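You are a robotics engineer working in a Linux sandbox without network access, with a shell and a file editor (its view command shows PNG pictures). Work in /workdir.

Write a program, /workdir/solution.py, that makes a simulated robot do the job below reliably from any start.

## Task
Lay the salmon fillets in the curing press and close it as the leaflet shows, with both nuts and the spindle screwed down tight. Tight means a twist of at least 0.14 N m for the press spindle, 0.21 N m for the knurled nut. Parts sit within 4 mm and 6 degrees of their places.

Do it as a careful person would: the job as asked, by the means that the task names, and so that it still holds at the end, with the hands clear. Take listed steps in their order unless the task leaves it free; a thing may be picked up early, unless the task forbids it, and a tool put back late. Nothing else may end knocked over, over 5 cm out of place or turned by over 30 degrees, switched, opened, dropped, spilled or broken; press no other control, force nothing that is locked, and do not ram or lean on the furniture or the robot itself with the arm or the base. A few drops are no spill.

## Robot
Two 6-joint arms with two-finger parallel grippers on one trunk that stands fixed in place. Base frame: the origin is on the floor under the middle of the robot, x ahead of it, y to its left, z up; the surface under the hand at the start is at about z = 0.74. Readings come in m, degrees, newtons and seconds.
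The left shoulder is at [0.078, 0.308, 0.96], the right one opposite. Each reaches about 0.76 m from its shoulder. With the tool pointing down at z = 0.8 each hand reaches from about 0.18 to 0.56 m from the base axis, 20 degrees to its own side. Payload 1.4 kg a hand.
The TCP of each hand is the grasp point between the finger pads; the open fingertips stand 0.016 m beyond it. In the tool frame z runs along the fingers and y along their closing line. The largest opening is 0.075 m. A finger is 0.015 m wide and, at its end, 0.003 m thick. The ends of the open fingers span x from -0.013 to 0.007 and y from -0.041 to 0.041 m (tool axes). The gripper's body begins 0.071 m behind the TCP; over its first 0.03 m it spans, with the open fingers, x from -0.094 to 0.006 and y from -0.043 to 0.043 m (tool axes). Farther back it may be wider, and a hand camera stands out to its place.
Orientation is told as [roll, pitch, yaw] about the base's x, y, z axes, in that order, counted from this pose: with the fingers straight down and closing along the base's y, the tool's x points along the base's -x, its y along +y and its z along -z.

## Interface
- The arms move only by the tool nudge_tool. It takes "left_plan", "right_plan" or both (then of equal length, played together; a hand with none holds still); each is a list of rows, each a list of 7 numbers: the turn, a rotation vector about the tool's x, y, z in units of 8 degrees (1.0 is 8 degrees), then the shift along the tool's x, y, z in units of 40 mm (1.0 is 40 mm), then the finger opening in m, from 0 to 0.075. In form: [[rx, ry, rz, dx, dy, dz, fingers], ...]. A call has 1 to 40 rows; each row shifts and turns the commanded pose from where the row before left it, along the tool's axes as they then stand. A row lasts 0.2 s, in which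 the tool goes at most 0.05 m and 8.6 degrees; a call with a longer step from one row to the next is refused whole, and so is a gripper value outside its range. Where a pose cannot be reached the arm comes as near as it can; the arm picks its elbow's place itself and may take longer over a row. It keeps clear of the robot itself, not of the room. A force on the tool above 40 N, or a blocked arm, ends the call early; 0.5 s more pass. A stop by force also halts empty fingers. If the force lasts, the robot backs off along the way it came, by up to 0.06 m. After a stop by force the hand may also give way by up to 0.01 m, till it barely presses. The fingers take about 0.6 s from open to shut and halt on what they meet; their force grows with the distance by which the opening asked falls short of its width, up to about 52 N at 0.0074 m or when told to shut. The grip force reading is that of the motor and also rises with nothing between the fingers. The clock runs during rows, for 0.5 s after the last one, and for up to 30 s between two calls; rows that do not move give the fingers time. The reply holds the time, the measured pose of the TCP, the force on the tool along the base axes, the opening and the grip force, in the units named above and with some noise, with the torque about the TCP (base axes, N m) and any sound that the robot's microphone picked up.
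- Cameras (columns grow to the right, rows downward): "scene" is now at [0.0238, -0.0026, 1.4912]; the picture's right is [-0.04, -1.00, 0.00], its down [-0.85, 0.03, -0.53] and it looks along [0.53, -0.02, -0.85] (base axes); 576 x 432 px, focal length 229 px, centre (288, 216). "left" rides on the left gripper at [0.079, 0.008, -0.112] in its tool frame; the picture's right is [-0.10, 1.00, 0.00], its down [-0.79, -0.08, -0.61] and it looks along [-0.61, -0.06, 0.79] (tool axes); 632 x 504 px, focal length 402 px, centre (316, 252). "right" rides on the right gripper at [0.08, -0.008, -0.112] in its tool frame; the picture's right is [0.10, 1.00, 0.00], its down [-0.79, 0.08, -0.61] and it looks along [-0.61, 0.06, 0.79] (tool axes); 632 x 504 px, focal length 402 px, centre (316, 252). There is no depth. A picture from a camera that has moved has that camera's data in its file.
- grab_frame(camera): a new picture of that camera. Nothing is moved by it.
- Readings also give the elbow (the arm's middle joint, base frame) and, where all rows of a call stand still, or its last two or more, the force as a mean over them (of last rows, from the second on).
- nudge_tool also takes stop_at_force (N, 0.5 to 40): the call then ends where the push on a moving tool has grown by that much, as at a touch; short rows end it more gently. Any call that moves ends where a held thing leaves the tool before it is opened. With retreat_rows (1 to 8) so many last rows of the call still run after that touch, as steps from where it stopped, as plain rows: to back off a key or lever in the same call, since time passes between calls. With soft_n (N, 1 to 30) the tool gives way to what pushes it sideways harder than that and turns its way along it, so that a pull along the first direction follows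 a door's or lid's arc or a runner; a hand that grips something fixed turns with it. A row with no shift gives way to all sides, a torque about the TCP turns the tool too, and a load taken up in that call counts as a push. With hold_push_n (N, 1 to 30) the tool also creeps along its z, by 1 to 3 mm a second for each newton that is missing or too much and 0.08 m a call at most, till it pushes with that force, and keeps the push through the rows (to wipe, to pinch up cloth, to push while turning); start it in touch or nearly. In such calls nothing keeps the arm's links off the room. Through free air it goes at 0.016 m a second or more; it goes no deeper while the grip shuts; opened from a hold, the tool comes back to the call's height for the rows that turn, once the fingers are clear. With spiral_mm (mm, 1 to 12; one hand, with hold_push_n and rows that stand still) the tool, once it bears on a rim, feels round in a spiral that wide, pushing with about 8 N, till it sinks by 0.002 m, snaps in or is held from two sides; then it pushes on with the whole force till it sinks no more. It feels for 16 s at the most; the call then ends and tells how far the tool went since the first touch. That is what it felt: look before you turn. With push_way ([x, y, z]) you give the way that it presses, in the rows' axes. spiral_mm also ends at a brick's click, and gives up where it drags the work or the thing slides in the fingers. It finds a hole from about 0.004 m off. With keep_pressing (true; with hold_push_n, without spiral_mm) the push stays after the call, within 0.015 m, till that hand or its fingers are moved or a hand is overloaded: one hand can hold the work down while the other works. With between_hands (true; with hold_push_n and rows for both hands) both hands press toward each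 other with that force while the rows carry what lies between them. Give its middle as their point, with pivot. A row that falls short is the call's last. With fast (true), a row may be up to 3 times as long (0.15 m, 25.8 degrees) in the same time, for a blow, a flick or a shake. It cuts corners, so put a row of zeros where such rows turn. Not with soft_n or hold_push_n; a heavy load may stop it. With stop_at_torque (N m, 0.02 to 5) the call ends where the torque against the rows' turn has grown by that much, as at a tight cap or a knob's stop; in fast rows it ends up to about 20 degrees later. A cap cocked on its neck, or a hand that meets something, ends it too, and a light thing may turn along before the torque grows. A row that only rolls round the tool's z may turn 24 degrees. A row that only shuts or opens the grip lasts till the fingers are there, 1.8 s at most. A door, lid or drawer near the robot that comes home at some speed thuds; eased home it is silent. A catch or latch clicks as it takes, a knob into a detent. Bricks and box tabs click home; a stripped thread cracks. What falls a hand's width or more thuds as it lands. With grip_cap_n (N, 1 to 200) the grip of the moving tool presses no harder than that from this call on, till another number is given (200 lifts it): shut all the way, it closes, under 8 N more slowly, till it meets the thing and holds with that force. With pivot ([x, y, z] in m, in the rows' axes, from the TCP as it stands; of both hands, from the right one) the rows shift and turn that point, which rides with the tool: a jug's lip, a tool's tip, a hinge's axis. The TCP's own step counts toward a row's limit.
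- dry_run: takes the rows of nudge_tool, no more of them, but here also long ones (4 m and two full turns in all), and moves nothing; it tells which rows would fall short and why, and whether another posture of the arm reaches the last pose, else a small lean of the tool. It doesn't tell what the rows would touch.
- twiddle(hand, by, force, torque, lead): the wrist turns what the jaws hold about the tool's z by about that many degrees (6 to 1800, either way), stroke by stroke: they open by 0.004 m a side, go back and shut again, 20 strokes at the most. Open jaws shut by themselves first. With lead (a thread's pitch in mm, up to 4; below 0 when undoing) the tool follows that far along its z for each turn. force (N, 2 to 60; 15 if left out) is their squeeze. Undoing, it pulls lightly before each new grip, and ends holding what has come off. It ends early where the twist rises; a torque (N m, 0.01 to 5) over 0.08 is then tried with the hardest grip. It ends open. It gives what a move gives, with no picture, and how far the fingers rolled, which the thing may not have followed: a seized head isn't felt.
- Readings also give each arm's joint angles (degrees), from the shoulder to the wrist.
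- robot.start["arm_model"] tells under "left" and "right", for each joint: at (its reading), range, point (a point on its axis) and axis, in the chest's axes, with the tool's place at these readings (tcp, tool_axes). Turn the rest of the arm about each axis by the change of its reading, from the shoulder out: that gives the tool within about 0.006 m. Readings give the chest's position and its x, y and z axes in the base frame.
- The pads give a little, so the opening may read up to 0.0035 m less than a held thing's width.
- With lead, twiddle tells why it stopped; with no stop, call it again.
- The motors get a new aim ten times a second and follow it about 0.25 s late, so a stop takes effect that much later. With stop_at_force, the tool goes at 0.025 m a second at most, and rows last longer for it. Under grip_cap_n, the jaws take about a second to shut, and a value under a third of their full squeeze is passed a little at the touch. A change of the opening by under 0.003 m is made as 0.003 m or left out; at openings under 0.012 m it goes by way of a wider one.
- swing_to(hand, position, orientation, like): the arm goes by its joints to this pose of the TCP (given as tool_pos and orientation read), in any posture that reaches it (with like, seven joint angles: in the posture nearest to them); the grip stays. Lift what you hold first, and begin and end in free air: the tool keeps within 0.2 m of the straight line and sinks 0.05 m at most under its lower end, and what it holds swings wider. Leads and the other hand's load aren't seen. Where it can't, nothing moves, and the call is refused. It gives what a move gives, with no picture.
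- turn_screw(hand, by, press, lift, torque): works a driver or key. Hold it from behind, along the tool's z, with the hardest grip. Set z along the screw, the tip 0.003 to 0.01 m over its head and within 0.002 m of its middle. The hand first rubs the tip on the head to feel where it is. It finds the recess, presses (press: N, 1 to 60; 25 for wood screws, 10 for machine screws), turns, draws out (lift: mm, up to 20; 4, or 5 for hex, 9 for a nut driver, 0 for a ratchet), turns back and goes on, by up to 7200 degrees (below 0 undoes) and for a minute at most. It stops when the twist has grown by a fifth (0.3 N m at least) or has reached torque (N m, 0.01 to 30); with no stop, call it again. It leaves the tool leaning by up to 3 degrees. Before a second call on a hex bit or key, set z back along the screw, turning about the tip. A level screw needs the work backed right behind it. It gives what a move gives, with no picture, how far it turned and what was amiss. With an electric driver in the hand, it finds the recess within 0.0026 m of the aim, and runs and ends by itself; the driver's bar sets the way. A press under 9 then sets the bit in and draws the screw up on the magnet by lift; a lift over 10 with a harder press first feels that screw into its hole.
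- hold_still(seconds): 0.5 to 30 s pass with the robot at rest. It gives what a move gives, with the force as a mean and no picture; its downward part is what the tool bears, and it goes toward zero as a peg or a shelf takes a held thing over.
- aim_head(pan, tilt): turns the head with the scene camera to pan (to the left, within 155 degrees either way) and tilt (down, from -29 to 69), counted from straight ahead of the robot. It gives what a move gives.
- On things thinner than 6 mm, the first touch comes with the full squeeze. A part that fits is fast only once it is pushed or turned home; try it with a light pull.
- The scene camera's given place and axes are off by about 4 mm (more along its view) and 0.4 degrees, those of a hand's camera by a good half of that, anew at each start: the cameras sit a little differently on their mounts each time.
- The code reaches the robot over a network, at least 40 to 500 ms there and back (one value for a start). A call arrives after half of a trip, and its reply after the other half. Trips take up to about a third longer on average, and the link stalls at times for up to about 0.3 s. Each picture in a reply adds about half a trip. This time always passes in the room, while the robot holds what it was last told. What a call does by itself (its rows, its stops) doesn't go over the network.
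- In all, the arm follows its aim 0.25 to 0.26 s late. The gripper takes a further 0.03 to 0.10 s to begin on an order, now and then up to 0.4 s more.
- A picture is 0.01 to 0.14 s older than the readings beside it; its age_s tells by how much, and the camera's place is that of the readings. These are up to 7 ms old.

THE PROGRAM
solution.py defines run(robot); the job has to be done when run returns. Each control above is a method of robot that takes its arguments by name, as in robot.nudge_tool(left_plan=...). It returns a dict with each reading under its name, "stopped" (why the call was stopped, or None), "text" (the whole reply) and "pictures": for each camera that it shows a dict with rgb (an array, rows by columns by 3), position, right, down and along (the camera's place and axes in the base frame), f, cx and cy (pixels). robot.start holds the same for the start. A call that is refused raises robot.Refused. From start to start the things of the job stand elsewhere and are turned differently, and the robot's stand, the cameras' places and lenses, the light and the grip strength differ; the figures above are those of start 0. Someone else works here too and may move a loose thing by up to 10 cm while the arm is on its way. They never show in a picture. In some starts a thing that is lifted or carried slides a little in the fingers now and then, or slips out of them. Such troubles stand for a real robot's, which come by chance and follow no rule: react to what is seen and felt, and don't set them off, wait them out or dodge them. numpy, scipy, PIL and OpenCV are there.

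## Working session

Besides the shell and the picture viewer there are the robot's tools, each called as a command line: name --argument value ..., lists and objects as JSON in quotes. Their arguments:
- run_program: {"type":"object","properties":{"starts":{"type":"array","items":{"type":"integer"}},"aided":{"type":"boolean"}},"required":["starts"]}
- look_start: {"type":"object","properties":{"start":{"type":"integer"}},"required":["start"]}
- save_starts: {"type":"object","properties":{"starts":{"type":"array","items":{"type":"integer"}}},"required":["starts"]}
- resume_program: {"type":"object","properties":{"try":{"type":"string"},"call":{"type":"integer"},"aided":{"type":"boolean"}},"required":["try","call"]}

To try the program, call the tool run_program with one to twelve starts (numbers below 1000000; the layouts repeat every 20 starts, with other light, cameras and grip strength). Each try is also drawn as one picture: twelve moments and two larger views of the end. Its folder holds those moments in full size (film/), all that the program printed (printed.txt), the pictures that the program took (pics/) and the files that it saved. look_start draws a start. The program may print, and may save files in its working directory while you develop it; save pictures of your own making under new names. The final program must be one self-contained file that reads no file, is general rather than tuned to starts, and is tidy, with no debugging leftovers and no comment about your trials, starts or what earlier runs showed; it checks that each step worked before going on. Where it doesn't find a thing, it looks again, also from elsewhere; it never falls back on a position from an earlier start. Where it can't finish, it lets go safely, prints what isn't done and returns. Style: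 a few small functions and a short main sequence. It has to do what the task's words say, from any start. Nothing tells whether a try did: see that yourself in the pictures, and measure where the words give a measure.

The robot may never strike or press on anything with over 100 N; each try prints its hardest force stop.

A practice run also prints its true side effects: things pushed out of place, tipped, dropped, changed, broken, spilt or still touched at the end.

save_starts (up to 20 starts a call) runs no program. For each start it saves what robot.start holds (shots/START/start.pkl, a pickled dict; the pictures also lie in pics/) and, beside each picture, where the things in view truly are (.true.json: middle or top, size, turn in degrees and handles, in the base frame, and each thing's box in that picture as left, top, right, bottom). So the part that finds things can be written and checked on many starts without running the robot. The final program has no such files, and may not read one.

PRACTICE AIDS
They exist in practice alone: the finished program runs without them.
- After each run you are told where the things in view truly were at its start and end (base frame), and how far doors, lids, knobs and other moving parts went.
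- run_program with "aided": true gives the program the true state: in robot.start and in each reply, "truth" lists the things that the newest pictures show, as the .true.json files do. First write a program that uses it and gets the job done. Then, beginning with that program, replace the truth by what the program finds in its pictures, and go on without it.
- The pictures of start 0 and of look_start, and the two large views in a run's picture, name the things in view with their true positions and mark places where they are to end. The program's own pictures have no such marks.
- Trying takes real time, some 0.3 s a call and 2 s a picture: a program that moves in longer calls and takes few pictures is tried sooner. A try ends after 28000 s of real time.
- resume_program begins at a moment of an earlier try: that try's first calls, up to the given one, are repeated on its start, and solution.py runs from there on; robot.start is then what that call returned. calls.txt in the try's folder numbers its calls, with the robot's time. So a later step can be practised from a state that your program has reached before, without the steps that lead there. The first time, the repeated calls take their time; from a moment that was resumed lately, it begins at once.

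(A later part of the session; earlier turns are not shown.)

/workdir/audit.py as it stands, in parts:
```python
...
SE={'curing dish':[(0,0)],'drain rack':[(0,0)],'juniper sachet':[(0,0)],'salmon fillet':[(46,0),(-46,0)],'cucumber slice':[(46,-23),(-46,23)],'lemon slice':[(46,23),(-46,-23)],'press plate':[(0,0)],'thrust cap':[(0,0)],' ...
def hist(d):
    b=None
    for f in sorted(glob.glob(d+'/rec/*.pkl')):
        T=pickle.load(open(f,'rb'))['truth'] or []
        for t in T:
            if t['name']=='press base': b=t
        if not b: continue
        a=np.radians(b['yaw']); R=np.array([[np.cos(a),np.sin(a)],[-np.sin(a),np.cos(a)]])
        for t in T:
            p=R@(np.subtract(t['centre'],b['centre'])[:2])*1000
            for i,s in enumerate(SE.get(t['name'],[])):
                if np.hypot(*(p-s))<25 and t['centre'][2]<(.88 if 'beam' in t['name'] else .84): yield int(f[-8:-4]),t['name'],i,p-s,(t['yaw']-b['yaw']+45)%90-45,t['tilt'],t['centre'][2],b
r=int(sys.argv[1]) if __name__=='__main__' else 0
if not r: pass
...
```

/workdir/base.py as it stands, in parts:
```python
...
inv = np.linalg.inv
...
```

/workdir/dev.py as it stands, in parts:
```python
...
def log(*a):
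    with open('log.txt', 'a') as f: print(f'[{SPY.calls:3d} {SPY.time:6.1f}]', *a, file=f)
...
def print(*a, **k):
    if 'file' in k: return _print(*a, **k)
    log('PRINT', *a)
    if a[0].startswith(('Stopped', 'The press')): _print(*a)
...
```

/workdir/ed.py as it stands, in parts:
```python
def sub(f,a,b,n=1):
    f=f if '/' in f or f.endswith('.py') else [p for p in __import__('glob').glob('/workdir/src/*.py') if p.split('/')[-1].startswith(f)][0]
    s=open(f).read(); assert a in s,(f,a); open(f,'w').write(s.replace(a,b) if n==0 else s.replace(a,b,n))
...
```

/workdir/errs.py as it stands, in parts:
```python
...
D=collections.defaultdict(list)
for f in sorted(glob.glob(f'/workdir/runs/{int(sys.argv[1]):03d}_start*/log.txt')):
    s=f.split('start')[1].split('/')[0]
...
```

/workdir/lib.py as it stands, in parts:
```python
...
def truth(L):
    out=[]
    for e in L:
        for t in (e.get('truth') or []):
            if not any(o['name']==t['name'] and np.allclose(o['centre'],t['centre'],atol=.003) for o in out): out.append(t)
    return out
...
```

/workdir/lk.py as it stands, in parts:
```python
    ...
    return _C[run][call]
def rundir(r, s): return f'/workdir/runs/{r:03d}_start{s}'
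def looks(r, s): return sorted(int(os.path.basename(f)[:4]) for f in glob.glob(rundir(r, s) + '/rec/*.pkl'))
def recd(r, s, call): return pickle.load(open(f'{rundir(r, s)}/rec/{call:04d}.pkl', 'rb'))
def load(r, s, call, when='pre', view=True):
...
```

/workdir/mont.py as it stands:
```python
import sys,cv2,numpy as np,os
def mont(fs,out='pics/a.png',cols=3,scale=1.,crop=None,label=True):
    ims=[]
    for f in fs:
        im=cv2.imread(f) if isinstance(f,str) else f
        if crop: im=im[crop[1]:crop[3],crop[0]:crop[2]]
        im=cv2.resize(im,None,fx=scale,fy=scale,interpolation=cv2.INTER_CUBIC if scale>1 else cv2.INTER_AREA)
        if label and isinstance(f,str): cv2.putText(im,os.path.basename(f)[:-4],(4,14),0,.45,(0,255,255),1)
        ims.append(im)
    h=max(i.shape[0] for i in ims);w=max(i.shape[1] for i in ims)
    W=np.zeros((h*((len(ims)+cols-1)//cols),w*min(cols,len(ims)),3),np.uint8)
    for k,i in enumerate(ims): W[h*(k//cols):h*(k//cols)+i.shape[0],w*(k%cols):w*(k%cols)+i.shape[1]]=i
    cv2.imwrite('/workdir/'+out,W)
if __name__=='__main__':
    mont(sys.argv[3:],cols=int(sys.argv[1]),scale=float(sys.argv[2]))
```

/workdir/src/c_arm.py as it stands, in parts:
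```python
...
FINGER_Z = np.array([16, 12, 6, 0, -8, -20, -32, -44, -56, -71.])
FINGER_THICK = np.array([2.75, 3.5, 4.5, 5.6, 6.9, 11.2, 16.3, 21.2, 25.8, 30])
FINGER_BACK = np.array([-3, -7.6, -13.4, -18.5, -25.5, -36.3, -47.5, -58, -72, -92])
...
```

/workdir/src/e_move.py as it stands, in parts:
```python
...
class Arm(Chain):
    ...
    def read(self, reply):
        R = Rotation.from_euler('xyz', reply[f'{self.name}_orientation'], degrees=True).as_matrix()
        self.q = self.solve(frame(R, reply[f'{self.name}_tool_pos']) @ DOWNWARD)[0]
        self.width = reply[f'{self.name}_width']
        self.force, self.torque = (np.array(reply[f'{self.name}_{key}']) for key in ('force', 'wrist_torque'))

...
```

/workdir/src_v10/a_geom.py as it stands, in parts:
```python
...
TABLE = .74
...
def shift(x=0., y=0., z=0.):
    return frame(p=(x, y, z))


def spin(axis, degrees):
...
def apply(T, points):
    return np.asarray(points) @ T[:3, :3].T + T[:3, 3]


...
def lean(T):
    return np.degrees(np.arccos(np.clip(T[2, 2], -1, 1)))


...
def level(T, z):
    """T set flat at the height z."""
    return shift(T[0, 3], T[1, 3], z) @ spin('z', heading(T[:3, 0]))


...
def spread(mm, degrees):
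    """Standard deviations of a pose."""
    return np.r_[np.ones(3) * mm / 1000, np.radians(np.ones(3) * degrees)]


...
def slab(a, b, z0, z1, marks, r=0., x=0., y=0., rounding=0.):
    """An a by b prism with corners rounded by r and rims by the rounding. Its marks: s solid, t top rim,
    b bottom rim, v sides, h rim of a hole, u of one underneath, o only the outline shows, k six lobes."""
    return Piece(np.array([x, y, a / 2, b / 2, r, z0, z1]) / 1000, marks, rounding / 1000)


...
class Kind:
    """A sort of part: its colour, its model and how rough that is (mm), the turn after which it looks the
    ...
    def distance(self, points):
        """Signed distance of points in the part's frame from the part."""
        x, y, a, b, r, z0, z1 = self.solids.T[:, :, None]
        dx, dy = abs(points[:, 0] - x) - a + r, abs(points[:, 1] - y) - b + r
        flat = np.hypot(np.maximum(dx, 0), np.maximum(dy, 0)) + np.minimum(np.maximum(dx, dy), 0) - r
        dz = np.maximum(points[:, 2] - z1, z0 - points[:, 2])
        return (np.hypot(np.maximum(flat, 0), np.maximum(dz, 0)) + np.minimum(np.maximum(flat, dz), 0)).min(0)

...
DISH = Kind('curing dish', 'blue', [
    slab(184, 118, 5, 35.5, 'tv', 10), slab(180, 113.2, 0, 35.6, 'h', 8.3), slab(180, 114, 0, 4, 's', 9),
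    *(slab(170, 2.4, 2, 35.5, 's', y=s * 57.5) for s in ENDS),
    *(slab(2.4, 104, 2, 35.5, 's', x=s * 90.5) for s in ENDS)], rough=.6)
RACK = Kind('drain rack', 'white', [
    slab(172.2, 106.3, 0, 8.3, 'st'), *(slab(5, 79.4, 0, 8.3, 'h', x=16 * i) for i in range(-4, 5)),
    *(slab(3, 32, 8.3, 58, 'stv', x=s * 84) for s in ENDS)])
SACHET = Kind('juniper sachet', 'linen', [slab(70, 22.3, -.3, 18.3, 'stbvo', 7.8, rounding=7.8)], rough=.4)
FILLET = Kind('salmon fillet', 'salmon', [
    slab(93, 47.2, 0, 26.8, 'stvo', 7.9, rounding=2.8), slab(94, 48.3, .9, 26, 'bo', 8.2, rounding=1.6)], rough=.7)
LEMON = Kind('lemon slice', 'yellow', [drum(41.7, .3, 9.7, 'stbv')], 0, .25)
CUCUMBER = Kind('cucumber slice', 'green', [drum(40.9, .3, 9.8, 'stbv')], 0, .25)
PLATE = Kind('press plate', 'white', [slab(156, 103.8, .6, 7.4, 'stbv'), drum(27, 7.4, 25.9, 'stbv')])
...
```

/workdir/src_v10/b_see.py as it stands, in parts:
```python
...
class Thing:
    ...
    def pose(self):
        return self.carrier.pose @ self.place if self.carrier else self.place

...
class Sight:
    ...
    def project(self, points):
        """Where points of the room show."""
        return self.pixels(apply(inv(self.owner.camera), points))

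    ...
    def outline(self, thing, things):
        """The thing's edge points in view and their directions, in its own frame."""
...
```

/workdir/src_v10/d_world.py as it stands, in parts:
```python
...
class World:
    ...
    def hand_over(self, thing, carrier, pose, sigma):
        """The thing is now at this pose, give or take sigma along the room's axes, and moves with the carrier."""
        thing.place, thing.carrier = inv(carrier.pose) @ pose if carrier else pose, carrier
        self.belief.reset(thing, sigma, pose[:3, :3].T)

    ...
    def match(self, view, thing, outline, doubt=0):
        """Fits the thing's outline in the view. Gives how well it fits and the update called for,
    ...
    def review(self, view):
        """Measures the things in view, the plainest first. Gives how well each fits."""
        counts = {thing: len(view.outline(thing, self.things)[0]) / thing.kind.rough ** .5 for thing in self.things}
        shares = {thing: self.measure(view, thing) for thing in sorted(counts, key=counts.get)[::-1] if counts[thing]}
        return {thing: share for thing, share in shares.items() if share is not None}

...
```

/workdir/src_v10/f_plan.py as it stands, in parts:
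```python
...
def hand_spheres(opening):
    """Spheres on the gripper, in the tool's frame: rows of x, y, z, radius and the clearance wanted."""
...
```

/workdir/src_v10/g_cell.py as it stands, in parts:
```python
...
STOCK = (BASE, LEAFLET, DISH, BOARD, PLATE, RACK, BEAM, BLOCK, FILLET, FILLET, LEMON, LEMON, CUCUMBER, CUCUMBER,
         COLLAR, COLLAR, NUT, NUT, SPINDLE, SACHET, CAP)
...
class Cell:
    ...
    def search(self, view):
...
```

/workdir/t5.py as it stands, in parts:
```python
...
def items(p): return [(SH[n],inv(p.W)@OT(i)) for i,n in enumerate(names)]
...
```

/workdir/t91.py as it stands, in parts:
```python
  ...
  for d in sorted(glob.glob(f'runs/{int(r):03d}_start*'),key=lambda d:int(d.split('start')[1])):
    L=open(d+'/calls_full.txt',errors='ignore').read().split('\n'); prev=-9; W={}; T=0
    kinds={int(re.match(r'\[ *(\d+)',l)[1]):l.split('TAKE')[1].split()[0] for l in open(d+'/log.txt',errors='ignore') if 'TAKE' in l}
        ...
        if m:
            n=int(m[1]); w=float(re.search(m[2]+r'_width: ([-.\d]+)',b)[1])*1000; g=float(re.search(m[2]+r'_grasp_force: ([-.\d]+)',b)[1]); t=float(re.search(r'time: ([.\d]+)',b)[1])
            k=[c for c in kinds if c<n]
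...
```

```bash
cd /workdir && cat > nud.py <<'E'
"""nud.py RUN [least]: calls in which a part in the press, not in the hand, moved against the base"""
import sys,glob,pickle,numpy as np
from audit import SE
def stream(d):
    with open(d+'/truth.pkl','rb') as f:
        while True:
            try: yield pickle.load(f)
            except EOFError: return
SKIP={'run','_run','install','advance','send','follow','call','<module>','put','fasten'}
if __name__=='__main__':
  least=float(sys.argv[2]) if len(sys.argv)>2 else 1.5
  for d in sorted(glob.glob(f'runs/{int(sys.argv[1]):03d}_start*'),key=lambda d:int(d.split('start')[1])):
    last={}; b=None; R0=None; print('==',d.split('start')[1])
    for c,st,T,R in stream(d):
        b=next((t for t in T if t[0]=='press base'),b)
        if not b: continue
        a=np.radians(b[2]); M=np.array([[np.cos(a),np.sin(a)],[-np.sin(a),np.cos(a)]]); now={}
        for n,p,y,tl in T:
            q=M@np.subtract(p,b[1])[:2]*1000
            for i,s in enumerate(SE.get(n,[])):
                if np.hypot(*(q-s))<22 and p[2]<.845: now[n.replace(' slice','').split()[-1][:3]+str(i)]=(q-s,p[2])
        mv=[f'{k}{(now[k][0]-last[k][0]).round().astype(int)}' for k in now if k in last and np.hypot(*(now[k][0]-last[k][0]))>least and abs(now[k][1]-last[k][1])<.0005 and now[k][1]<{'dis':.783,'rac':.798,'sac':.786,'fil':.79,'cuc':.808,'lem':.808,'pla':.826,'cap':.838}[k[:3]]]
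        if mv:
            s=max(('left','right'),key=lambda s:-np.linalg.norm(np.subtract(R[s+'_tool_pos'],b[1]))); dp=np.subtract(R[s+'_tool_pos'],R0[s+'_tool_pos'])*1000
            print(' ',c,'/'.join(dict.fromkeys(f for f in st[st.index('_run') if '_run' in st else 0:] if f not in SKIP)),*mv,'tcp',np.r_[M@dp[:2],dp[2]].round(1),f"w{R0[s+'_width']*1000:.0f}>{R[s+'_width']*1000:.0f}")
        last.update(now); R0=R
E
python3 nud.py 34 1.2 | sed -E 's/\[ +/[/g; s/ +/ /g' | cut -c1-150
python3 - <<'E'
import glob,collections,numpy as np
D=collections.defaultdict(list)
for d in sorted(glob.glob('/workdir/runs/034*')):
    for l in open(d+'/grip.txt'):
        arm,k,res=eval(l,{'np':np})
        print(d[-3:],arm[0],k[:3],' '.join(f'{r[4][0]-38:.1f}' for r in res)) if k=='lemon' and min(r[4][0] for r in res)<38.7 else 0
        for ph,cap,a,b,c in res: D[cap,ph].append((a[0],b[0],b[1],c[0],c[1]))
for k in sorted(D):
    v=np.array(D[k]); print(k,len(v),'open',v[:,0].mean().round(1),'F',np.percentile(v[:,4],[0,10,50,90,100]).round(1),'first>7:',(v[:,2]>7).sum())
E
```

```text
== 103
 107 release/rise rac0[2 0] tcp [0. 1.2 35.1] w17>17
 269 release/let_go/jaws rac0[-2 -1] fil1[-2 0] fil0[-2 -1] tcp [1.1 -0.4 -0.2] w46>53
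 292 take/shut/jaws fil0[1 1] tcp [-0.6 1. -0.2] w53>46
 315 release/let_go/jaws rac0[3 0] fil1[2 0] sac0[2 1] tcp [1.8 2.2 2.4] w46>51
 316 release/rise fil0[1 1] tcp [1.9 1.5 6.4] w51>51
 337 take/shut/jaws fil1[2 1] tcp [0.1 0.1 -0.2] w53>46
 355 lower/sink/glide fil0[-1 -1] tcp [-0.2 -2.1 -23.2] w46>46
 359 release/let_go/jaws rac0[-3 0] fil0[-2 0] sac0[-2 -1] tcp [-0.2 -0.1 -0.1] w46>57
== 104
 195 release/let_go/jaws rac0[3 0] sac0[2 -1] tcp [-1.3 1.6 2. ] w46>51
 254 lower/trim rac0[-2 0] sac0[-2 1] tcp [-2.2 1.1 -0.6] w46>46
 257 release/let_go/jaws rac0[-2 0] tcp [0.5 0.2 0.1] w46>51
 283 take/shut/jaws sac0[-1 1] tcp [-1.8 0.2 -0.4] w53>46
 305 release/rise fil1[2 0] tcp [1.3 3. 10. ] w53>53
== 108
 253 release/let_go/jaws rac0[3 0] sac0[2 1] tcp [-0.6 0.2 0.4] w46>53
 315 lower/trim rac0[-1 -1] sac0[-1 -1] tcp [0.8 2.5 0. ] w46>46
 318 release/let_go/jaws rac0[-2 0] fil0[-1 -1] tcp [1.4 -1.4 -2.7] w46>51
 398 release/let_go/jaws rac0[-1 -1] fil0[-1 -1] sac0[-1 -1] tcp [-0. -0.2 -0.2] w46>51
== 111
 102 release/rise rac0[2 0] tcp [-0.5 0.3 35.7] w17>17
 237 lower/sink/glide rac0[-1 1] fil0[-1 1] sac0[-1 1] tcp [0.4 -2. -24. ] w46>46
 240 lower/trim rac0[-2 -1] fil0[-2 -1] sac0[-2 -1] tcp [-3.2 -0.1 1.8] w46>46
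 241 release/let_go/jaws rac0[-3 0] fil0[-2 0] sac0[-2 0] tcp [0.3 1.1 0.9] w46>51
 291 release/let_go/jaws rac0[3 0] fil1[2 0] sac0[3 0] tcp [-0.8 -0.6 -0.7] w46>51
== 113
 222 release/let_go/jaws rac0[-3 -1] fil0[-2 0] sac0[-2 -1] tcp [-0.2 0.2 0.3] w46>51
== 115
 234 release/let_go/jaws rac0[-2 0] sac0[-2 1] tcp [0.3 0.2 0.2] w46>51
 295 take/shut/jaws fil1[1 1] tcp [-0.6 0.7 -1.1] w53>45
 314 release/let_go/jaws dis0[-2 0] rac0[-3 0] fil0[-3 0] tcp [1.6 1.5 1. ] w45>57
103 r lem 3.3 3.5 3.7 3.0 2.5 2.1 1.9 -0.3 0.4 0.2 -0.6 -0.4 0.9 1.1 0.4 0.1 -0.1 1.1 0.4 0.8 -0.3 -0.3 -0.3 -0.3 0.9 0.4 0.8 -0.3 -0.3 -0.3 0.2 0.8 -0.3 0.2 -0.4 -0.3
104 r lem 1.8 1.5 1.3 1.9 2.3 1.9 1.6 1.5 1.3 2.0 2.3 1.9 1.6 2.7 2.2 2.6 2.0 3.2 1.3 2.6 2.9 -0.3 -0.6 -0.5 0.8 1.1 0.5 0.1 -0.1 1.1 -0.9 -0.2 -0.3 0.1 -0.3 -1.0
104 r lem 3.2 3.3 2.7 2.3 2.7 2.3 0.8 1.6 0.6 2.0 2.3 1.9 0.4 1.1 2.2 2.5 1.8 2.0 1.5 1.2 0.9 0.8 2.0 1.5 1.2 0.9 0.8 0.6 1.3 1.8 1.3 1.1 0.9 0.8 2.0 1.5
108 r lem 0.0 2.3 -1.4 0.0 -0.4 -0.7 -1.0 -1.7 -1.4 -0.4 -1.4 -1.4 0.0 0.0 -1.7 -0.4 -1.0 -2.0 -1.0 -1.4 -1.7 -2.4 -1.0 -1.4 -2.0 -2.7 -2.4 -1.0 -0.7 -1.4 -1.7 -1.7 -2.0 -2.7 -2.4 -1.4
108 r lem 3.3 3.3 2.9 2.3 2.3 1.9 3.3 1.3 1.6 2.3 1.9 2.6 0.9 1.6 -0.7 0.3 0.3 1.3 0.9 1.3 0.6 0.0 1.3 0.0 0.9 0.0 0.6 0.6 0.3 0.9 0.6 0.9 0.6 0.6 0.0 0.3
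111 r lem 3.9 1.5 3.6 2.8 2.3 2.0 1.0 1.5 0.5 0.2 0.0 0.2 1.5 1.0 0.7 0.5 1.8 1.8 1.3 1.0 0.5 0.5 1.8 1.3 1.5 0.5 1.0 0.5 1.8 2.0 1.5 1.0 0.5 0.5 0.5 1.5
111 r lem 1.5 2.8 11.9 2.6 4.6 2.0 1.3 1.3 2.3 0.5 0.5 1.5 1.8 3.9 0.5 -0.3 1.5 1.5 0.7 1.0 0.2 0.0 0.0 0.0 1.0 0.7 1.5 0.0 -0.8 0.5 0.5 0.5 0.5 0.0 -0.3 -0.3
113 r lem 1.6 1.2 2.7 3.0 2.3 2.0 1.6 1.6 1.2 2.7 1.6 1.6 2.0 3.0 0.9 0.5 2.0 2.0 0.9 1.2 0.5 2.0 2.3 0.9 1.6 1.2 0.9 2.3 1.6 1.2 1.6 1.2 0.2 0.5 0.5 2.0
115 r lem 3.0 3.4 3.4 2.0 2.3 2.0 1.2 1.2 2.7 0.2 0.2 2.0 1.2 -1.3 0.2 -0.9 -0.6 -0.6 -0.9 0.5 -0.2 0.2 -0.9 -0.6 -0.2 -1.3 0.2 -0.6 -0.6 0.5 -1.3 0.2 -0.6 -0.6 -0.9 -0.9
(1, 0.0) 54 open 48.0 F [0.4 1.  2.6 5.5 8. ] first>7: 6
(1, 0.5) 54 open 48.5 F [0.4 0.8 3.2 5.1 5.5] first>7: 2
(1, 1.0) 54 open 49.0 F [0.8 1.3 3.  5.6 6.7] first>7: 6
(1, 1.5) 54 open 49.5 F [0.9 1.4 3.  5.1 5.7] first>7: 3
(1, 2.0) 54 open 50.1 F [0.4 0.8 2.5 5.2 7.2] first>7: 5
(1, 2.5) 54 open 50.4 F [0.4 0.6 2.  5.4 6.9] first>7: 4
(2, 0.0) 54 open 48.1 F [1.3 2.3 4.6 6.3 6.7] first>7: 7
(2, 0.5) 54 open 48.5 F [1.3 2.2 4.4 5.9 7.1] first>7: 1
(2, 1.0) 54 open 49.0 F [1.  1.5 4.  6.  6.5] first>7: 5
(2, 1.5) 54 open 49.5 F [1.2 1.6 3.7 6.1 6.9] first>7: 7
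(2, 2.0) 54 open 50.0 F [1.  1.4 3.6 6.  7. ] first>7: 8
(2, 2.5) 54 open 50.5 F [1.1 1.7 3.8 5.9 6.8] first>7: 7
```

```bash
cd /workdir && cat > t93.py <<'E'
from lk import *
import nud
np.set_printoptions(precision=1,suppress=True,linewidth=200)
out=[]
for r in map(int,sys.argv[1:]):
 for d in sorted(glob.glob(f'runs/{r:03d}_start*')):
  s=int(d.split('start')[1]); S=list(nud.stream(d)); Ls=looks(r,s)
  def rackp(T): return next((np.array(t[1]) for t in T if t[0]=='drain rack'),None)
  for i,(c,st,T,R) in enumerate(S):
    if 'release' in st and 'jaws' in st and 'put' in st:
        l=max(x for x in Ls if x<c); cell,_,_,_=load(r,s,l,'post',False); arm=next(a for a in cell.arms if a.load)
        if arm.load.kind is not FILLET: continue
        T0=[x for x in S if x[0]<l][-1][2]; T0=[x for x in S if x[0]>l][0][2] if rackp(T0) is None else T0
        if rackp(T) is None: continue
        rack=cell.stock[5]; arm.read(R); pose=shift(*(rackp(T)-rackp(T0)))@rack.pose
        side=np.sign((inv(pose)@arm.tool)[0,3]); P=np.array([(side*.0825,y,z) for y in np.linspace(-.016,.016,17) for z in np.linspace(.02,.058,20)])
        Q=apply(inv(arm.tool)@pose,P)*1000; Q[:,1]=abs(Q[:,1])-arm.width*500
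        th=np.interp(-Q[:,2],-FINGER_Z,FINGER_THICK); bk=np.interp(-Q[:,2],-FINGER_Z,FINGER_BACK); k=(Q[:,0]<8)&(Q[:,0]>bk-3)&(Q[:,2]<16)
        j=np.flatnonzero(k)[(Q[:,1]-th)[k].argmin()]
        h=apply(arm.tool,hand_spheres(round(arm.width,3))[:,:3]); g=rack.kind.distance(apply(inv(pose),h[h[:,2]>pose[2,3]+.03])).min()*1000
        mv=(rackp(T)-rackp(S[i-1][2]))@pose[:3,0]*side*1000
        out.append((mv,f'{s} {c} moved {mv:.1f} gap {g:.1f} full {Q[j,1]-th[j]:.1f} at {Q[j]} back {bk[j]:.0f} corners {Q[19]} {Q[-1]} tilt {180-lean(arm.tool):.0f}'))
for o in sorted(out): print(o[1])
E
python3 t93.py 34 | sed -E 's/\[ +/[/g; s/ +/ /g'
```

```text
103 182 moved -0.0 gap 2.9 full 0.5 at [1.2 13.5 -24.2] back -40 corners [-26.7 13.8 -8.6] [1.2 13.5 -24.2] tilt 30
108 357 moved 0.0 gap 5.0 full 2.2 at [-8.8 12.4 -17. ] back -34 corners [-8.8 12.4 -17. ] [-36.6 11.8 -1.1] tilt 29
111 334 moved 0.0 gap 2.7 full 0.5 at [-9.1 9. -12.6] back -30 corners [-31.5 8.6 10.3] [-9.1 9. -12.6] tilt 46
113 303 moved -0.0 gap 5.0 full 2.6 at [-6.4 11.9 -14.7] back -32 corners [-6.4 11.9 -14.7] [-34.1 12.5 1.4] tilt 30
115 194 moved -0.0 gap 5.1 full 2.6 at [-4.9 12.4 -16.1] back -33 corners [-32.7 12.3 -0.2] [-4.9 12.4 -16.1] tilt 30
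115 275 moved -0.0 gap 3.5 full -0.1 at [-14.2 9. -14.1] back -31 corners [-36.9 8.8 8.5] [-14.2 9. -14.1] tilt 45
113 181 moved 1.0 gap 3.3 full 0.7 at [-5.8 10.2 -15.2] back -32 corners [-5.8 10.2 -15.2] [-33.4 10. 0.9] tilt 31
113 263 moved 1.0 gap 3.4 full 1.2 at [-3.7 11.2 -16.8] back -33 corners [-3.7 11.2 -16.8] [-31.3 11.2 -0.7] tilt 31
111 179 moved 1.0 gap 2.8 full 1.4 at [-0.5 15.2 -26.1] back -42 corners [-32.1 14.7 -20.9] [-0.5 15.2 -26.1] tilt 10
104 304 moved 1.0 gap 6.5 full 3.2 at [-14.6 13.8 -18.4] back -35 corners [-35.1 13.7 6.2] [-14.6 13.8 -18.4] tilt 50
108 398 moved 1.0 gap 2.4 full -0.9 at [-10.4 9.3 -17.3] back -34 corners [-10.4 9.3 -17.3] [-32.6 9.4 5.7] tilt 45
108 318 moved 2.0 gap 5.0 full 1.3 at [-13. 11.5 -17.2] back -34 corners [-13. 11.5 -17.2] [-35.7 11.5 5.4] tilt 45
104 257 moved 2.0 gap 6.6 full 2.8 at [-15. 13. -17.2] back -34 corners [-37.6 12.4 5.4] [-15. 13. -17.2] tilt 45
115 234 moved 2.0 gap 4.5 full 0.6 at [-13.3 13.1 -23.1] back -39 corners [-38.5 13.1 -3.4] [-13.3 13.1 -23.1] tilt 38
103 269 moved 2.1 gap 4.9 full -0.2 at [-23.3 10.3 -18. ] back -35 corners [-43.3 9.9 7. ] [-23.3 10.3 -18. ] tilt 51
108 253 moved 3.0 gap 4.9 full 1.9 at [-7.2 13.2 -20.2] back -36 corners [-7.2 13.2 -20.2] [-30. 12.9 2.3] tilt 45
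111 241 moved 3.0 gap 4.5 full 1.4 at [-13.9 11.4 -16.4] back -33 corners [-33.3 11.4 9.1] [-13.9 11.4 -16.4] tilt 50
115 314 moved 3.0 gap 5.6 full 2.9 at [-5.9 13.9 -19.4] back -36 corners [-33.6 14.5 -3.5] [-5.9 13.9 -19.4] tilt 30
104 195 moved 3.0 gap 6.8 full 5.2 at [1. 15.5 -17.3] back -34 corners [-26.9 15.5 -1.8] [1. 15.5 -17.3] tilt 29
111 291 moved 3.0 gap 3.8 full 1.4 at [-6.2 10.8 -14.8] back -32 corners [-31.4 10.7 5. ] [-6.2 10.8 -14.8] tilt 38
113 222 moved 3.1 gap 3.3 full 0.5 at [-6.5 13. -23. ] back -39 corners [-6.5 13. -23. ] [-29. 13. -0.3] tilt 45
103 315 moved 3.1 gap 3.2 full 0.4 at [-8.7 10.2 -15.8] back -33 corners [-29. 10.4 8.8] [-8.7 10.2 -15.8] tilt 50
103 359 moved 3.1 gap 4.6 full 1.7 at [-15.5 10.2 -12.5] back -30 corners [-32.9 10.1 14.4] [-15.5 10.2 -12.5] tilt 57
```

```bash
cd /workdir && python3 - <<'E'
s=open('t93.py').read()
s=s.replace("pose=shift(*(rackp(T)-rackp(T0)))@rack.pose","""b=next(t for t in T if t[0]=='press base'); B=shift(b[1][0],b[1][1],TABLE)@spin('z',b[2]); B=B@spin('z',180*(B[:3,0]@cell.base.pose[:3,0]<0)); pose=rack.pose.copy(); pose[:2,3]=apply(cell.base.pose@inv(B),rackp(T))[:2]""")
s=s.replace(" back {bk[j]:.0f} corners {Q[19]} {Q[-1]}"," wall {(rackp(T)-next(t[1] for t in T if t[0]==\"curing dish\"))@pose[:3,0]*side*1000:.0f} w{arm.width*1000:.0f}")
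open('t93.py','w').write(s)
E
python3 t93.py 34 | sed -E 's/\[ +/[/g; s/ +/ /g'
```

```text
103 182 moved -0.0 gap 3.1 full 0.8 at [1.4 13.8 -24.4] wall 1 w51 tilt 30
108 357 moved 0.0 gap 4.8 full 2.0 at [-9.2 12. -16.8] wall -0 w50 tilt 29
111 334 moved 0.0 gap 3.1 full 1.1 at [-8.8 9.8 -12.9] wall 1 w51 tilt 46
113 303 moved -0.0 gap 5.1 full 2.6 at [-6.2 11.9 -14.8] wall 1 w51 tilt 30
115 194 moved -0.0 gap 5.5 full 3.1 at [-5. 12.9 -16.1] wall -1 w51 tilt 30
115 275 moved -0.0 gap 4.1 full 0.4 at [-14.1 9.6 -14.2] wall -2 w51 tilt 45
113 181 moved 1.0 gap 3.5 full 1.0 at [-6.2 10.4 -15. ] wall 1 w57 tilt 31
113 263 moved 1.0 gap 3.3 full 1.0 at [-3.8 11. -16.7] wall -1 w51 tilt 31
111 179 moved 1.0 gap 3.4 full 1.9 at [0.1 15.7 -26.2] wall 3 w51 tilt 10
104 304 moved 1.0 gap 7.5 full 4.2 at [-15.1 14.6 -17.9] wall 3 w53 tilt 50
108 398 moved 1.0 gap 6.0 full 2.9 at [-13.3 12.1 -14.5] wall 1 w51 tilt 45
108 318 moved 2.0 gap 5.6 full 1.9 at [-13.7 11.9 -16.5] wall -0 w51 tilt 45
104 257 moved 2.0 gap 6.7 full 2.5 at [-15.9 12.4 -16.3] wall 3 w51 tilt 45
115 234 moved 2.0 gap 4.2 full 0.3 at [-13.7 12.7 -22.7] wall 2 w51 tilt 38
103 269 moved 2.1 gap 4.4 full -0.7 at [-23.3 9.8 -18. ] wall 1 w53 tilt 51
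108 253 moved 3.0 gap 5.0 full 2.1 at [-7.2 13.4 -20.2] wall 3 w53 tilt 45
111 241 moved 3.0 gap 5.9 full 2.8 at [-16.2 11.7 -13.7] wall 3 w51 tilt 50
115 314 moved 3.0 gap 5.2 full 2.5 at [-5.7 13.6 -19.5] wall 3 w57 tilt 30
104 195 moved 3.0 gap 6.8 full 5.2 at [1.4 15.5 -17.5] wall 1 w51 tilt 29
111 291 moved 3.0 gap 3.8 full 1.3 at [-5.9 10.7 -15.1] wall 0 w51 tilt 38
113 222 moved 3.1 gap 2.9 full -0.1 at [-6.8 12.3 -22.7] wall 2 w51 tilt 45
103 315 moved 3.1 gap 3.5 full 0.6 at [-8.4 10.4 -16.2] wall 2 w51 tilt 50
103 359 moved 3.1 gap 3.9 full 0.9 at [-15.2 9.6 -12.9] wall 1 w57 tilt 57
```

```bash
cd /workdir && cat > trc.py <<'E'
"""trc.py RUN START FROM TO names: per-call truth against the base"""
import sys,re,numpy as np,nud
r,s,a,b=map(int,sys.argv[1:5]); d=f'runs/{r:03d}_start{s}'; B=None
L=open(d+'/calls_full.txt',errors='ignore').read().split('\n'); tm={int(x.split()[0]):float(m[1]) for x,y in zip(L[::2],L[1::2]) if (m:=re.search(r'time: ([.\d]+)',y))}; t0=0
for c,st,T,R in nud.stream(d):
    B=next((t for t in T if t[0]=='press base'),B)
    if a<=c<=b:
        y=np.radians(B[2]); M=np.array([[np.cos(y),np.sin(y),0],[-np.sin(y),np.cos(y),0],[0,0,1]]); f=lambda p:M@(np.subtract(p,[*B[1][:2],.74]))*1000
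        h=min(('left','right'),key=lambda s:np.linalg.norm(f(R[s+'_tool_pos'])))
        print(c,[x for x in st if x not in nud.SKIP][-1],f'{tm[c]-t0:.1f}s',f(R[h+'_tool_pos']).round(1),f"w{R[h+'_width']*1000:.1f} F",(M@R[h+'_force']).round().astype(int),*[f"{n.split()[-1][:3]}{f(p).round().astype(int)}y{(yw-B[2]+45)%90-45:.0f}t{tl}" for n,p,yw,tl in T if any(k in n for k in sys.argv[5:]) and np.hypot(*f(p)[:2])<140])
    t0=tm.get(c,t0)
E
(python3 trc.py 34 103 100 110 rack; python3 trc.py 34 104 188 198 rack fillet; python3 trc.py 34 113 216 225 rack fillet; python3 trc.py 34 111 328 337 rack fillet) | sed -E 's/\[ +/[/g; s/ +/ /g'
```

```text
101 glide 3.6s [-86.9 -1.8 71.5] w3.2 F [0 0 2] rac[0 -1 59]y0t0
104 let_go 1.7s [-87.5 -1.9 71.7] w3.2 F [1 2 0] rac[-1 -1 59]y0t0
105 jaws 1.1s [-82. -1.5 72.7] w17.2 F [0 -4 -1] rac[0 -2 57]y0t0
106 rise 1.4s [-80. 0.3 80.8] w17.2 F [3 4 -2] rac[0 -1 57]y0t0
107 rise 2.0s [-80. 1.5 115.9] w17.2 F [0 0 -3] rac[2 -1 57]y-1t0
109 travel 5.3s [-79.9 1.5 115.9] w17.2 F [1 -1 -4] rac[2 -1 57]y-1t0
110 travel 4.4s [-77.4 3.8 204.9] w17.2 F [1 0 -2] rac[2 -1 57]y-1t0
189 trim 3.6s [44.3 -7.8 91.2] w45.9 F [-2 2 -3] rac[0 -1 57]y0t0 fil[46 0 74]y0t1
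190 trim 1.5s [45.2 -7.5 91.2] w45.9 F [-2 2 -2] rac[0 -1 57]y0t0 fil[46 0 74]y0t1
191 glide 2.2s [45. -8.9 69.1] w45.9 F [3 -2 0] rac[0 -1 57]y0t0 fil[46 -1 52]y0t1
194 let_go 3.0s [44.1 -8.4 69.9] w45.9 F [1 0 -1] rac[0 -1 57]y0t0 fil[45 0 53]y0t1
195 jaws 1.1s [42.7 -6.9 71.9] w51.0 F [4 -4 0] rac[3 -1 57]y1t0 fil[46 0 49]y0t0
196 rise 1.5s [42.9 -5.8 78.2] w51.0 F [-1 1 -3] rac[3 -1 57]y1t0 fil[45 0 49]y0t0
197 rise 2.0s [43.3 -5.7 111.7] w51.0 F [0 1 -3] rac[3 -1 57]y1t0 fil[45 0 49]y0t0
216 trim 3.1s [-47.4 -6. 87.8] w45.7 F [-5 4 -3] rac[1 2 57]y1t0 fil[-44 -1 70]y1t0 fil[45 0 49]y2t0
217 trim 1.5s [-47.7 -4.8 88.9] w45.7 F [1 -1 -4] rac[1 2 57]y1t0 fil[-45 -1 72]y1t0 fil[45 0 49]y2t0
218 glide 2.2s [-47.7 -4.3 68.7] w45.7 F [1 -1 2] rac[1 2 57]y1t0 fil[-45 0 53]y1t0 fil[45 0 49]y1t0
221 trim 3.0s [-48.2 -5.3 67. ] w45.7 F [7 -4 0] rac[1 2 57]y1t0 fil[-45 0 51]y1t0 fil[45 0 49]y1t0
222 jaws 1.1s [-48.4 -5. 67.3] w50.8 F [5 -5 1] rac[-2 1 57]y0t0 fil[-46 0 49]y1t0 fil[43 0 49]y1t0
223 rise 1.5s [-50.3 -2.5 75.2] w50.8 F [0 0 -2] rac[-2 1 57]y0t0 fil[-46 0 49]y0t0 fil[43 0 49]y1t0
224 rise 2.0s [-51.6 -0.5 111.8] w50.8 F [1 1 -2] rac[-2 1 57]y0t0 fil[-46 0 49]y0t0 fil[43 0 49]y1t0
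329 trim 3.6s [-60.9 -15.6 104.3] w45.8 F [4 -4 0] rac[1 0 57]y-1t0 fil[-46 1 74]y1t1 fil[48 0 49]y-1t0
330 glide 2.4s [-60.4 -18.2 80.1] w45.8 F [2 -2 1] rac[1 0 57]y-1t0 fil[-45 -1 50]y1t1 fil[48 0 49]y-1t0
333 trim 3.4s [-61.9 -16.2 82.3] w45.8 F [3 -2 -1] rac[1 0 57]y-1t0 fil[-47 1 52]y1t0 fil[48 0 49]y-1t0
334 jaws 1.5s [-62.1 -16.6 82.2] w50.7 F [1 0 0] rac[1 0 57]y-1t0 fil[-47 1 49]y1t0 fil[48 0 49]y-1t0
335 rise 1.7s [-62.3 -15.8 89.2] w50.7 F [1 0 -3] rac[1 0 57]y-1t0 fil[-47 1 49]y1t0 fil[48 0 49]y-1t0
336 rise 2.3s [-61.6 -14.1 125.9] w50.7 F [0 0 -2] rac[1 0 57]y-1t0 fil[-47 1 49]y1t0 fil[48 0 49]y-1t0
```

```bash
cd /workdir && cat lib.py | head -20; cat ed.py; cat > t94.py <<'E'
"""verification looks: error of the part against the base, as it was and with a fresh level prior"""
from lk import *
import re,lib
np.set_printoptions(precision=1,suppress=True,linewidth=200)
Z={DISH:24,RACK:28,SACHET:36,FILLET:36,LEMON:62,CUCUMBER:62,PLATE:72}
def err(cell,t,T):
    b=next((x for x in T if x['name']=='press base'),None); X=[x for x in T if x['name']==t.kind.name]
    if not b or not X: return None
    B=shift(b['centre'][0],b['centre'][1],TABLE)@spin('z',b['yaw']); E=cell.base.pose
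    if B[:3,0]@E[:3,0]<0: B=B@spin('z',180)
    c=apply(inv(E)@t.pose,[0,0,t.kind.solids[:,6].max()/2]); return min(((c-apply(inv(B),x['centre']))*1000 for x in X),key=norm)
if __name__=='__main__':
  D=collections.defaultdict(list)
  for r in (30,33,34):
    for d in glob.glob(f'runs/{r:03d}_start*'):
        s=int(d.split('start')[1]); L=open(d+'/log.txt',errors='ignore').read().split('\n')
        for a,b in zip(L,L[1:]):
            if 'SEATED' in b and ' look ' in a and re.search(sys.argv[1],b):
                c=int(a[1:].split()[0]); R=recd(r,s,c)
                if R['sought'] is None or STOCK[R['sought']] not in Z: continue
                cell,arm,v,R=load(r,s,c,'post',False); t=cell.stock[R['sought']]; e0=err(cell,t,R['truth'])
                if e0 is None or abs((t.pose-cell.base.pose)[2,3]-Z[t.kind]/1000)>.005: continue
                cell,arm,v,R=load(r,s,c); w=cell.world
                w.hand_over(t,cell.base,level(t.pose,cell.base.pose[2,3]+Z[t.kind]/1000),spread((2.5,2.5,.4),(.4,.4,3)))
                sh=w.review(v).get(t,0); D[t.kind.name].append((e0,err(cell,t,R['truth']),sh,f'{r}:{s}:{c}'))
  for k,v in D.items():
    a,b=(np.array([norm(x[i][:2]) for x in v]) for i in (0,1))
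    print(k,len(v),'was',np.percentile(a,[50,90,100]),'fresh',np.percentile(b,[50,90,100]),'z',np.mean([x[1][2] for x in v]).round(1),'share',np.percentile([x[2]*10 for x in v],[0,10,50]),[(x[3],x[1].round(1).tolist()) for x in v if norm(x[1][:2])>1.9])
E
export OMP_NUM_THREADS=1; timeout 560 python3 t94.py .
```

```text
import os,sys,pickle,json,glob,time
for f in sorted(glob.glob('/workdir/src/*.py')): exec(compile(open(f).read(),f,'exec'))
np.set_printoptions(precision=3,suppress=True,linewidth=170)
from mont import mont
import base as B_
def pics(run):
    L=[e for e in pickle.load(open(f'{run}/log.pkl','rb')) if e['kind']=='pic']
    for e in L: e['cam']['rgb']=cv2.imread(f"{run}/{e['file']}")[...,::-1].copy()
    return L
def truth(L):
    out=[]
    for e in L:
        for t in (e.get('truth') or []):
            if not any(o['name']==t['name'] and np.allclose(o['centre'],t['centre'],atol=.003) for o in out): out.append(t)
    return out
def top(view,z=.748,res=.002,x=(.25,.95),y=(-.65,.65)):
    Y,X=np.meshgrid(np.arange(y[1],y[0],-res),np.arange(x[1],x[0],-res))
    u=view.pixels(apply(inv(view.owner.camera),np.dstack([X,Y,0*X+z]))).astype(np.float32)
    return cv2.remap(view.rgb[...,::-1],u[...,0],u[...,1],cv2.INTER_CUBIC)
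def overlay(view,things,S=1,col=(0,255,0),im=None,only=None):
def sub(f,a,b,n=1):
    f=f if '/' in f or f.endswith('.py') else [p for p in __import__('glob').glob('/workdir/src/*.py') if p.split('/')[-1].startswith(f)][0]
    s=open(f).read(); assert a in s,(f,a); open(f,'w').write(s.replace(a,b) if n==0 else s.replace(a,b,n))
def span(f,a,b,new):
    f=f if '/' in f or f.endswith('.py') else [p for p in __import__('glob').glob('/workdir/src/*.py') if p.split('/')[-1].startswith(f)][0]
    s=open(f).read(); i=s.index(a); j=s.index(b,i) if b else len(s); open(f,'w').write(s[:i]+new+s[j:])
curing dish 31 was [0.5 1.2 2.5] fresh [0.9 1.4 3.5] z -0.4 share [5.5 6.  7.6] [('30:19:72', [0.8, -3.4, -4.1]), ('30:19:112', [-2.4, -0.7, -0.2])]
drain rack 30 was [0.6 0.8 1.6] fresh [0.5 0.8 1. ] z 0.0 share [9.2 9.4 9.6] []
juniper sachet 39 was [0.7 2.5 3.7] fresh [0.6 1.5 4.4] z 0.2 share [6.1 7.  8.7] [('30:16:284', [-1.2, -2.4, 0.1]), ('33:1:412', [-0.2, 2.8, 0.2]), ('33:111:268', [-0.2, -4.4, 0.2]), ('33:111:305', [-0.3, -3.7, 0.1])]
salmon fillet 79 was [1.  1.7 2.7] fresh [0.9 1.7 3. ] z 0.4 share [7.3 8.6 9.3] [('30:16:240', [1.6, 1.3, 0.4]), ('30:10:262', [-2.6, 1.5, 0.4]), ('33:0:270', [1.8, 0.9, 0.4]), ('34:103:323', [1.5, 1.5, 0.5])]
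cucumber slice 49 was [0.5 1.1 1.3] fresh [0.6 1.1 1.4] z -0.0 share [8.5 8.8 9.6] []
lemon slice 49 was [0.6 1.  1.2] fresh [0.8 1.2 1.6] z -0.1 share [6.9 8.7 9.4] []
press plate 25 was [0.6 0.8 1. ] fresh [0.5 0.9 1.5] z -0.1 share [7.1 7.4 8.4] []
```

```bash
cd /workdir && python3 - <<'E'
from ed import *
sub('a_',"SACHET = Kind('juniper sachet', 'linen', [slab(70, 22.3, -.3, 18.3, 'stbvo', 7.8, rounding=7.8)], rough=.4)","SACHET = Kind('juniper sachet', 'linen', [\n    slab(70, 22.3, -.3, 18.3, 'stbvo', 7.8, rounding=7.8), slab(2.2, 23, 0, 18.5, 't')], rough=.4)")
E
export OMP_NUM_THREADS=1; timeout 560 python3 t94.py sachet; python3 - <<'E'
import os; os.chdir('/workdir')
from lk import *
ims=[]
for r,s,c in ((30,16,240),(30,10,262),(33,0,270),(34,103,323),(30,19,72),(30,19,112),(33,111,268),(33,111,145)):
    cell,arm,v,R=load(r,s,c,'post'); t=cell.stock[R['sought']]
    u=v.project(apply(t.pose,t.kind.skin)); m=(u.min(0)+u.max(0))/2; k=360/(np.ptp(u,axis=0).max()+24)
    im=cv2.warpAffine(v.rgb[...,::-1],np.array([[k,0,180-k*m[0]],[0,k,180-k*m[1]]]),(360,360),flags=cv2.INTER_CUBIC)
    for p in v.project(apply(t.pose,v.outline(t,cell.world.things)[0])): cv2.circle(im,tuple(((p-m)*k+180).round().astype(int).tolist()),1,(0,255,0),-1)
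    ims.append(im)
cv2.imwrite('pics/a.png',np.vstack([np.hstack(ims[:4]),np.hstack(ims[4:])]))
E
```

```text
juniper sachet 39 was [0.7 2.5 3.7] fresh [0.6 1.1 1.8] z 0.1 share [7.2 7.5 8.7] []
```

View /workdir/pics/a.png

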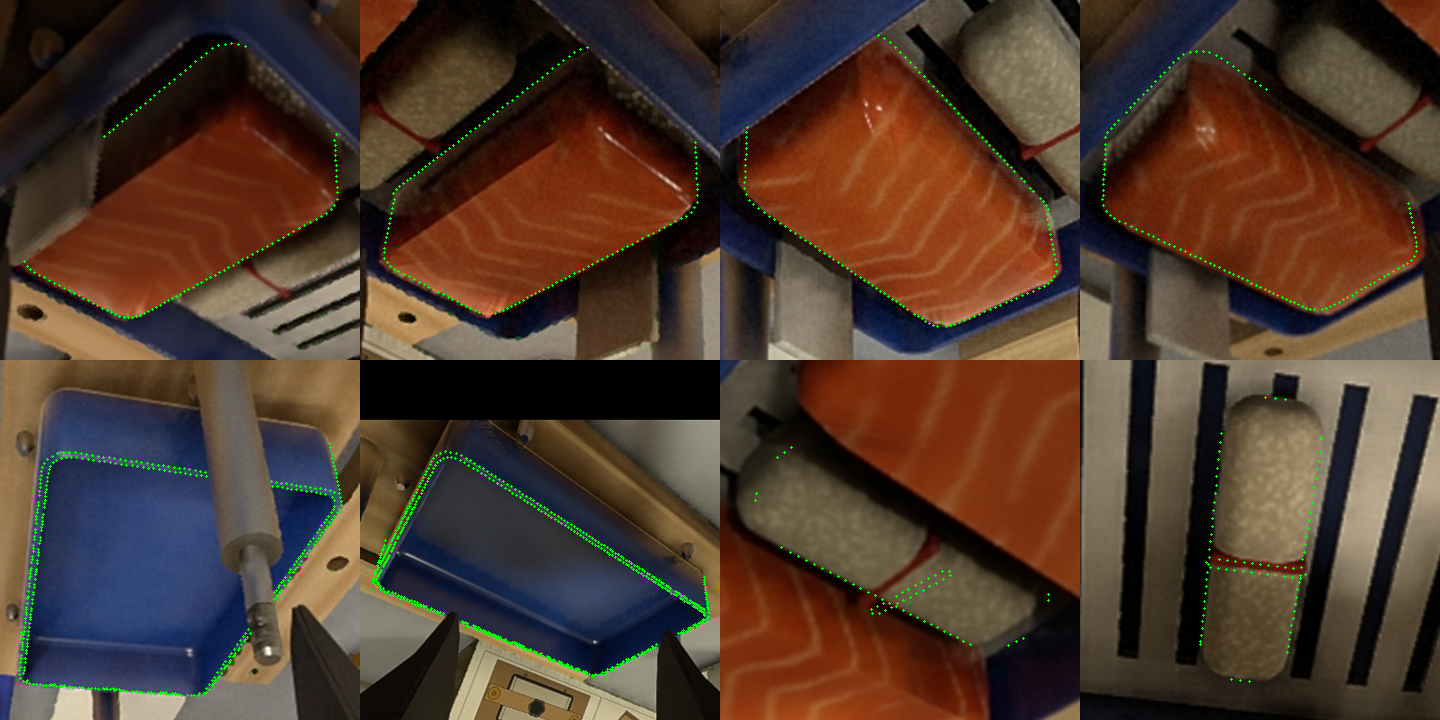

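```bash
cd /workdir && cat > t95.py <<'E'
"""true offset of a part before its release, and what take-back, opening and rise add"""
import sys,glob,re,collections,numpy as np,nud
from audit import SE
D=collections.defaultdict(list)
for r in sys.argv[1:]:
  for d in glob.glob(f'runs/{int(r):03d}_start*'):
    kinds={int(re.match(r'\[ *(\d+)',l)[1]):l.split('TAKE')[1].split()[0] for l in open(d+'/log.txt',errors='ignore') if 'TAKE' in l}
    S=list(nud.stream(d)); B=None; O=[]
    for c,st,T,R in S:
        B=next((t for t in T if t[0]=='press base'),B); o={}
        if B:
            a=np.radians(B[2]); M=np.array([[np.cos(a),np.sin(a)],[-np.sin(a),np.cos(a)]]); h=min((R[s+'_tool_pos'] for s in('left','right')),key=lambda p:np.linalg.norm(np.subtract(p,B[1])))
            for n,p,y,tl in sorted(T,key=lambda t:-np.linalg.norm(np.subtract(t[1],h))):
                if n in SE: o[n]=min((M@np.subtract(p,B[1])[:2]*1000-s for s in SE[n]),key=np.linalg.norm)
        O.append(o)
    for i,(c,st,T,R) in enumerate(S):
        if 'release' in st and 'jaws' in st and 'put' in st:
            k=kinds[max(x for x in kinds if x<c)]; n=next((n for n in SE if k in n),None); j=i-1-('release' in S[i-1][1]); e=i
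            while e+1<len(S) and 'release' in S[e+1][1]: e+=1
            if n and all(n in O[x] for x in(j,i,e)): D[k].append([O[j][n],O[i-1][n]-O[j][n],O[i][n]-O[i-1][n],O[e][n]-O[i][n],O[e][n]])
for k,v in D.items():
    v=np.linalg.norm(v,axis=2); print(k,len(v),'rms before/back/open/rise/end',np.sqrt((v**2).mean(0)).round(1),'max',v.max(0).round(1))
E
python3 t95.py 34; sed -n 250,262p src/f_plan.py
```

```text
dish 6 rms before/back/open/rise/end [1.2 0.7 0.6 0.  1.3] max [1.4 1.4 1.  0.  1.4]
rack 6 rms before/back/open/rise/end [1.2 0.6 0.8 1.2 1.7] max [2.  1.  1.4 2.2 2.2]
sachet 8 rms before/back/open/rise/end [1.9 0.4 0.6 0.  1.7] max [3.2 1.  1.4 0.  2.8]
fillet 23 rms before/back/open/rise/end [1.5 0.8 1.1 0.7 1.9] max [3.  2.2 2.2 2.  5. ]
        space, openings = spaces[grip.arm], [min(grip.width + grip.slant + gap, OPEN) for gap in (.0045, .007, .013, .022)]
        cost, i, opening = best_pose(space, [pose @ turn @ grip.tool for turn in turns], openings, [spare], limit - grip.cost)
        if i is not None and space.open_above(pose @ turns[i] @ grip.tool, opening, None):
            limit = grip.cost + cost
            best = grip._replace(cost=limit, site=turns[i] @ grip.site, tool=turns[i] @ grip.tool, opening=opening)
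    return best


# ---------------------------------------------------------------- handier places

def awkward(arm, kind, T):
    """The cost of a place on the table: things lie best at a handy distance, pointing at the shoulder."""
    way = T[:3, 3] - arm.shoulder
```

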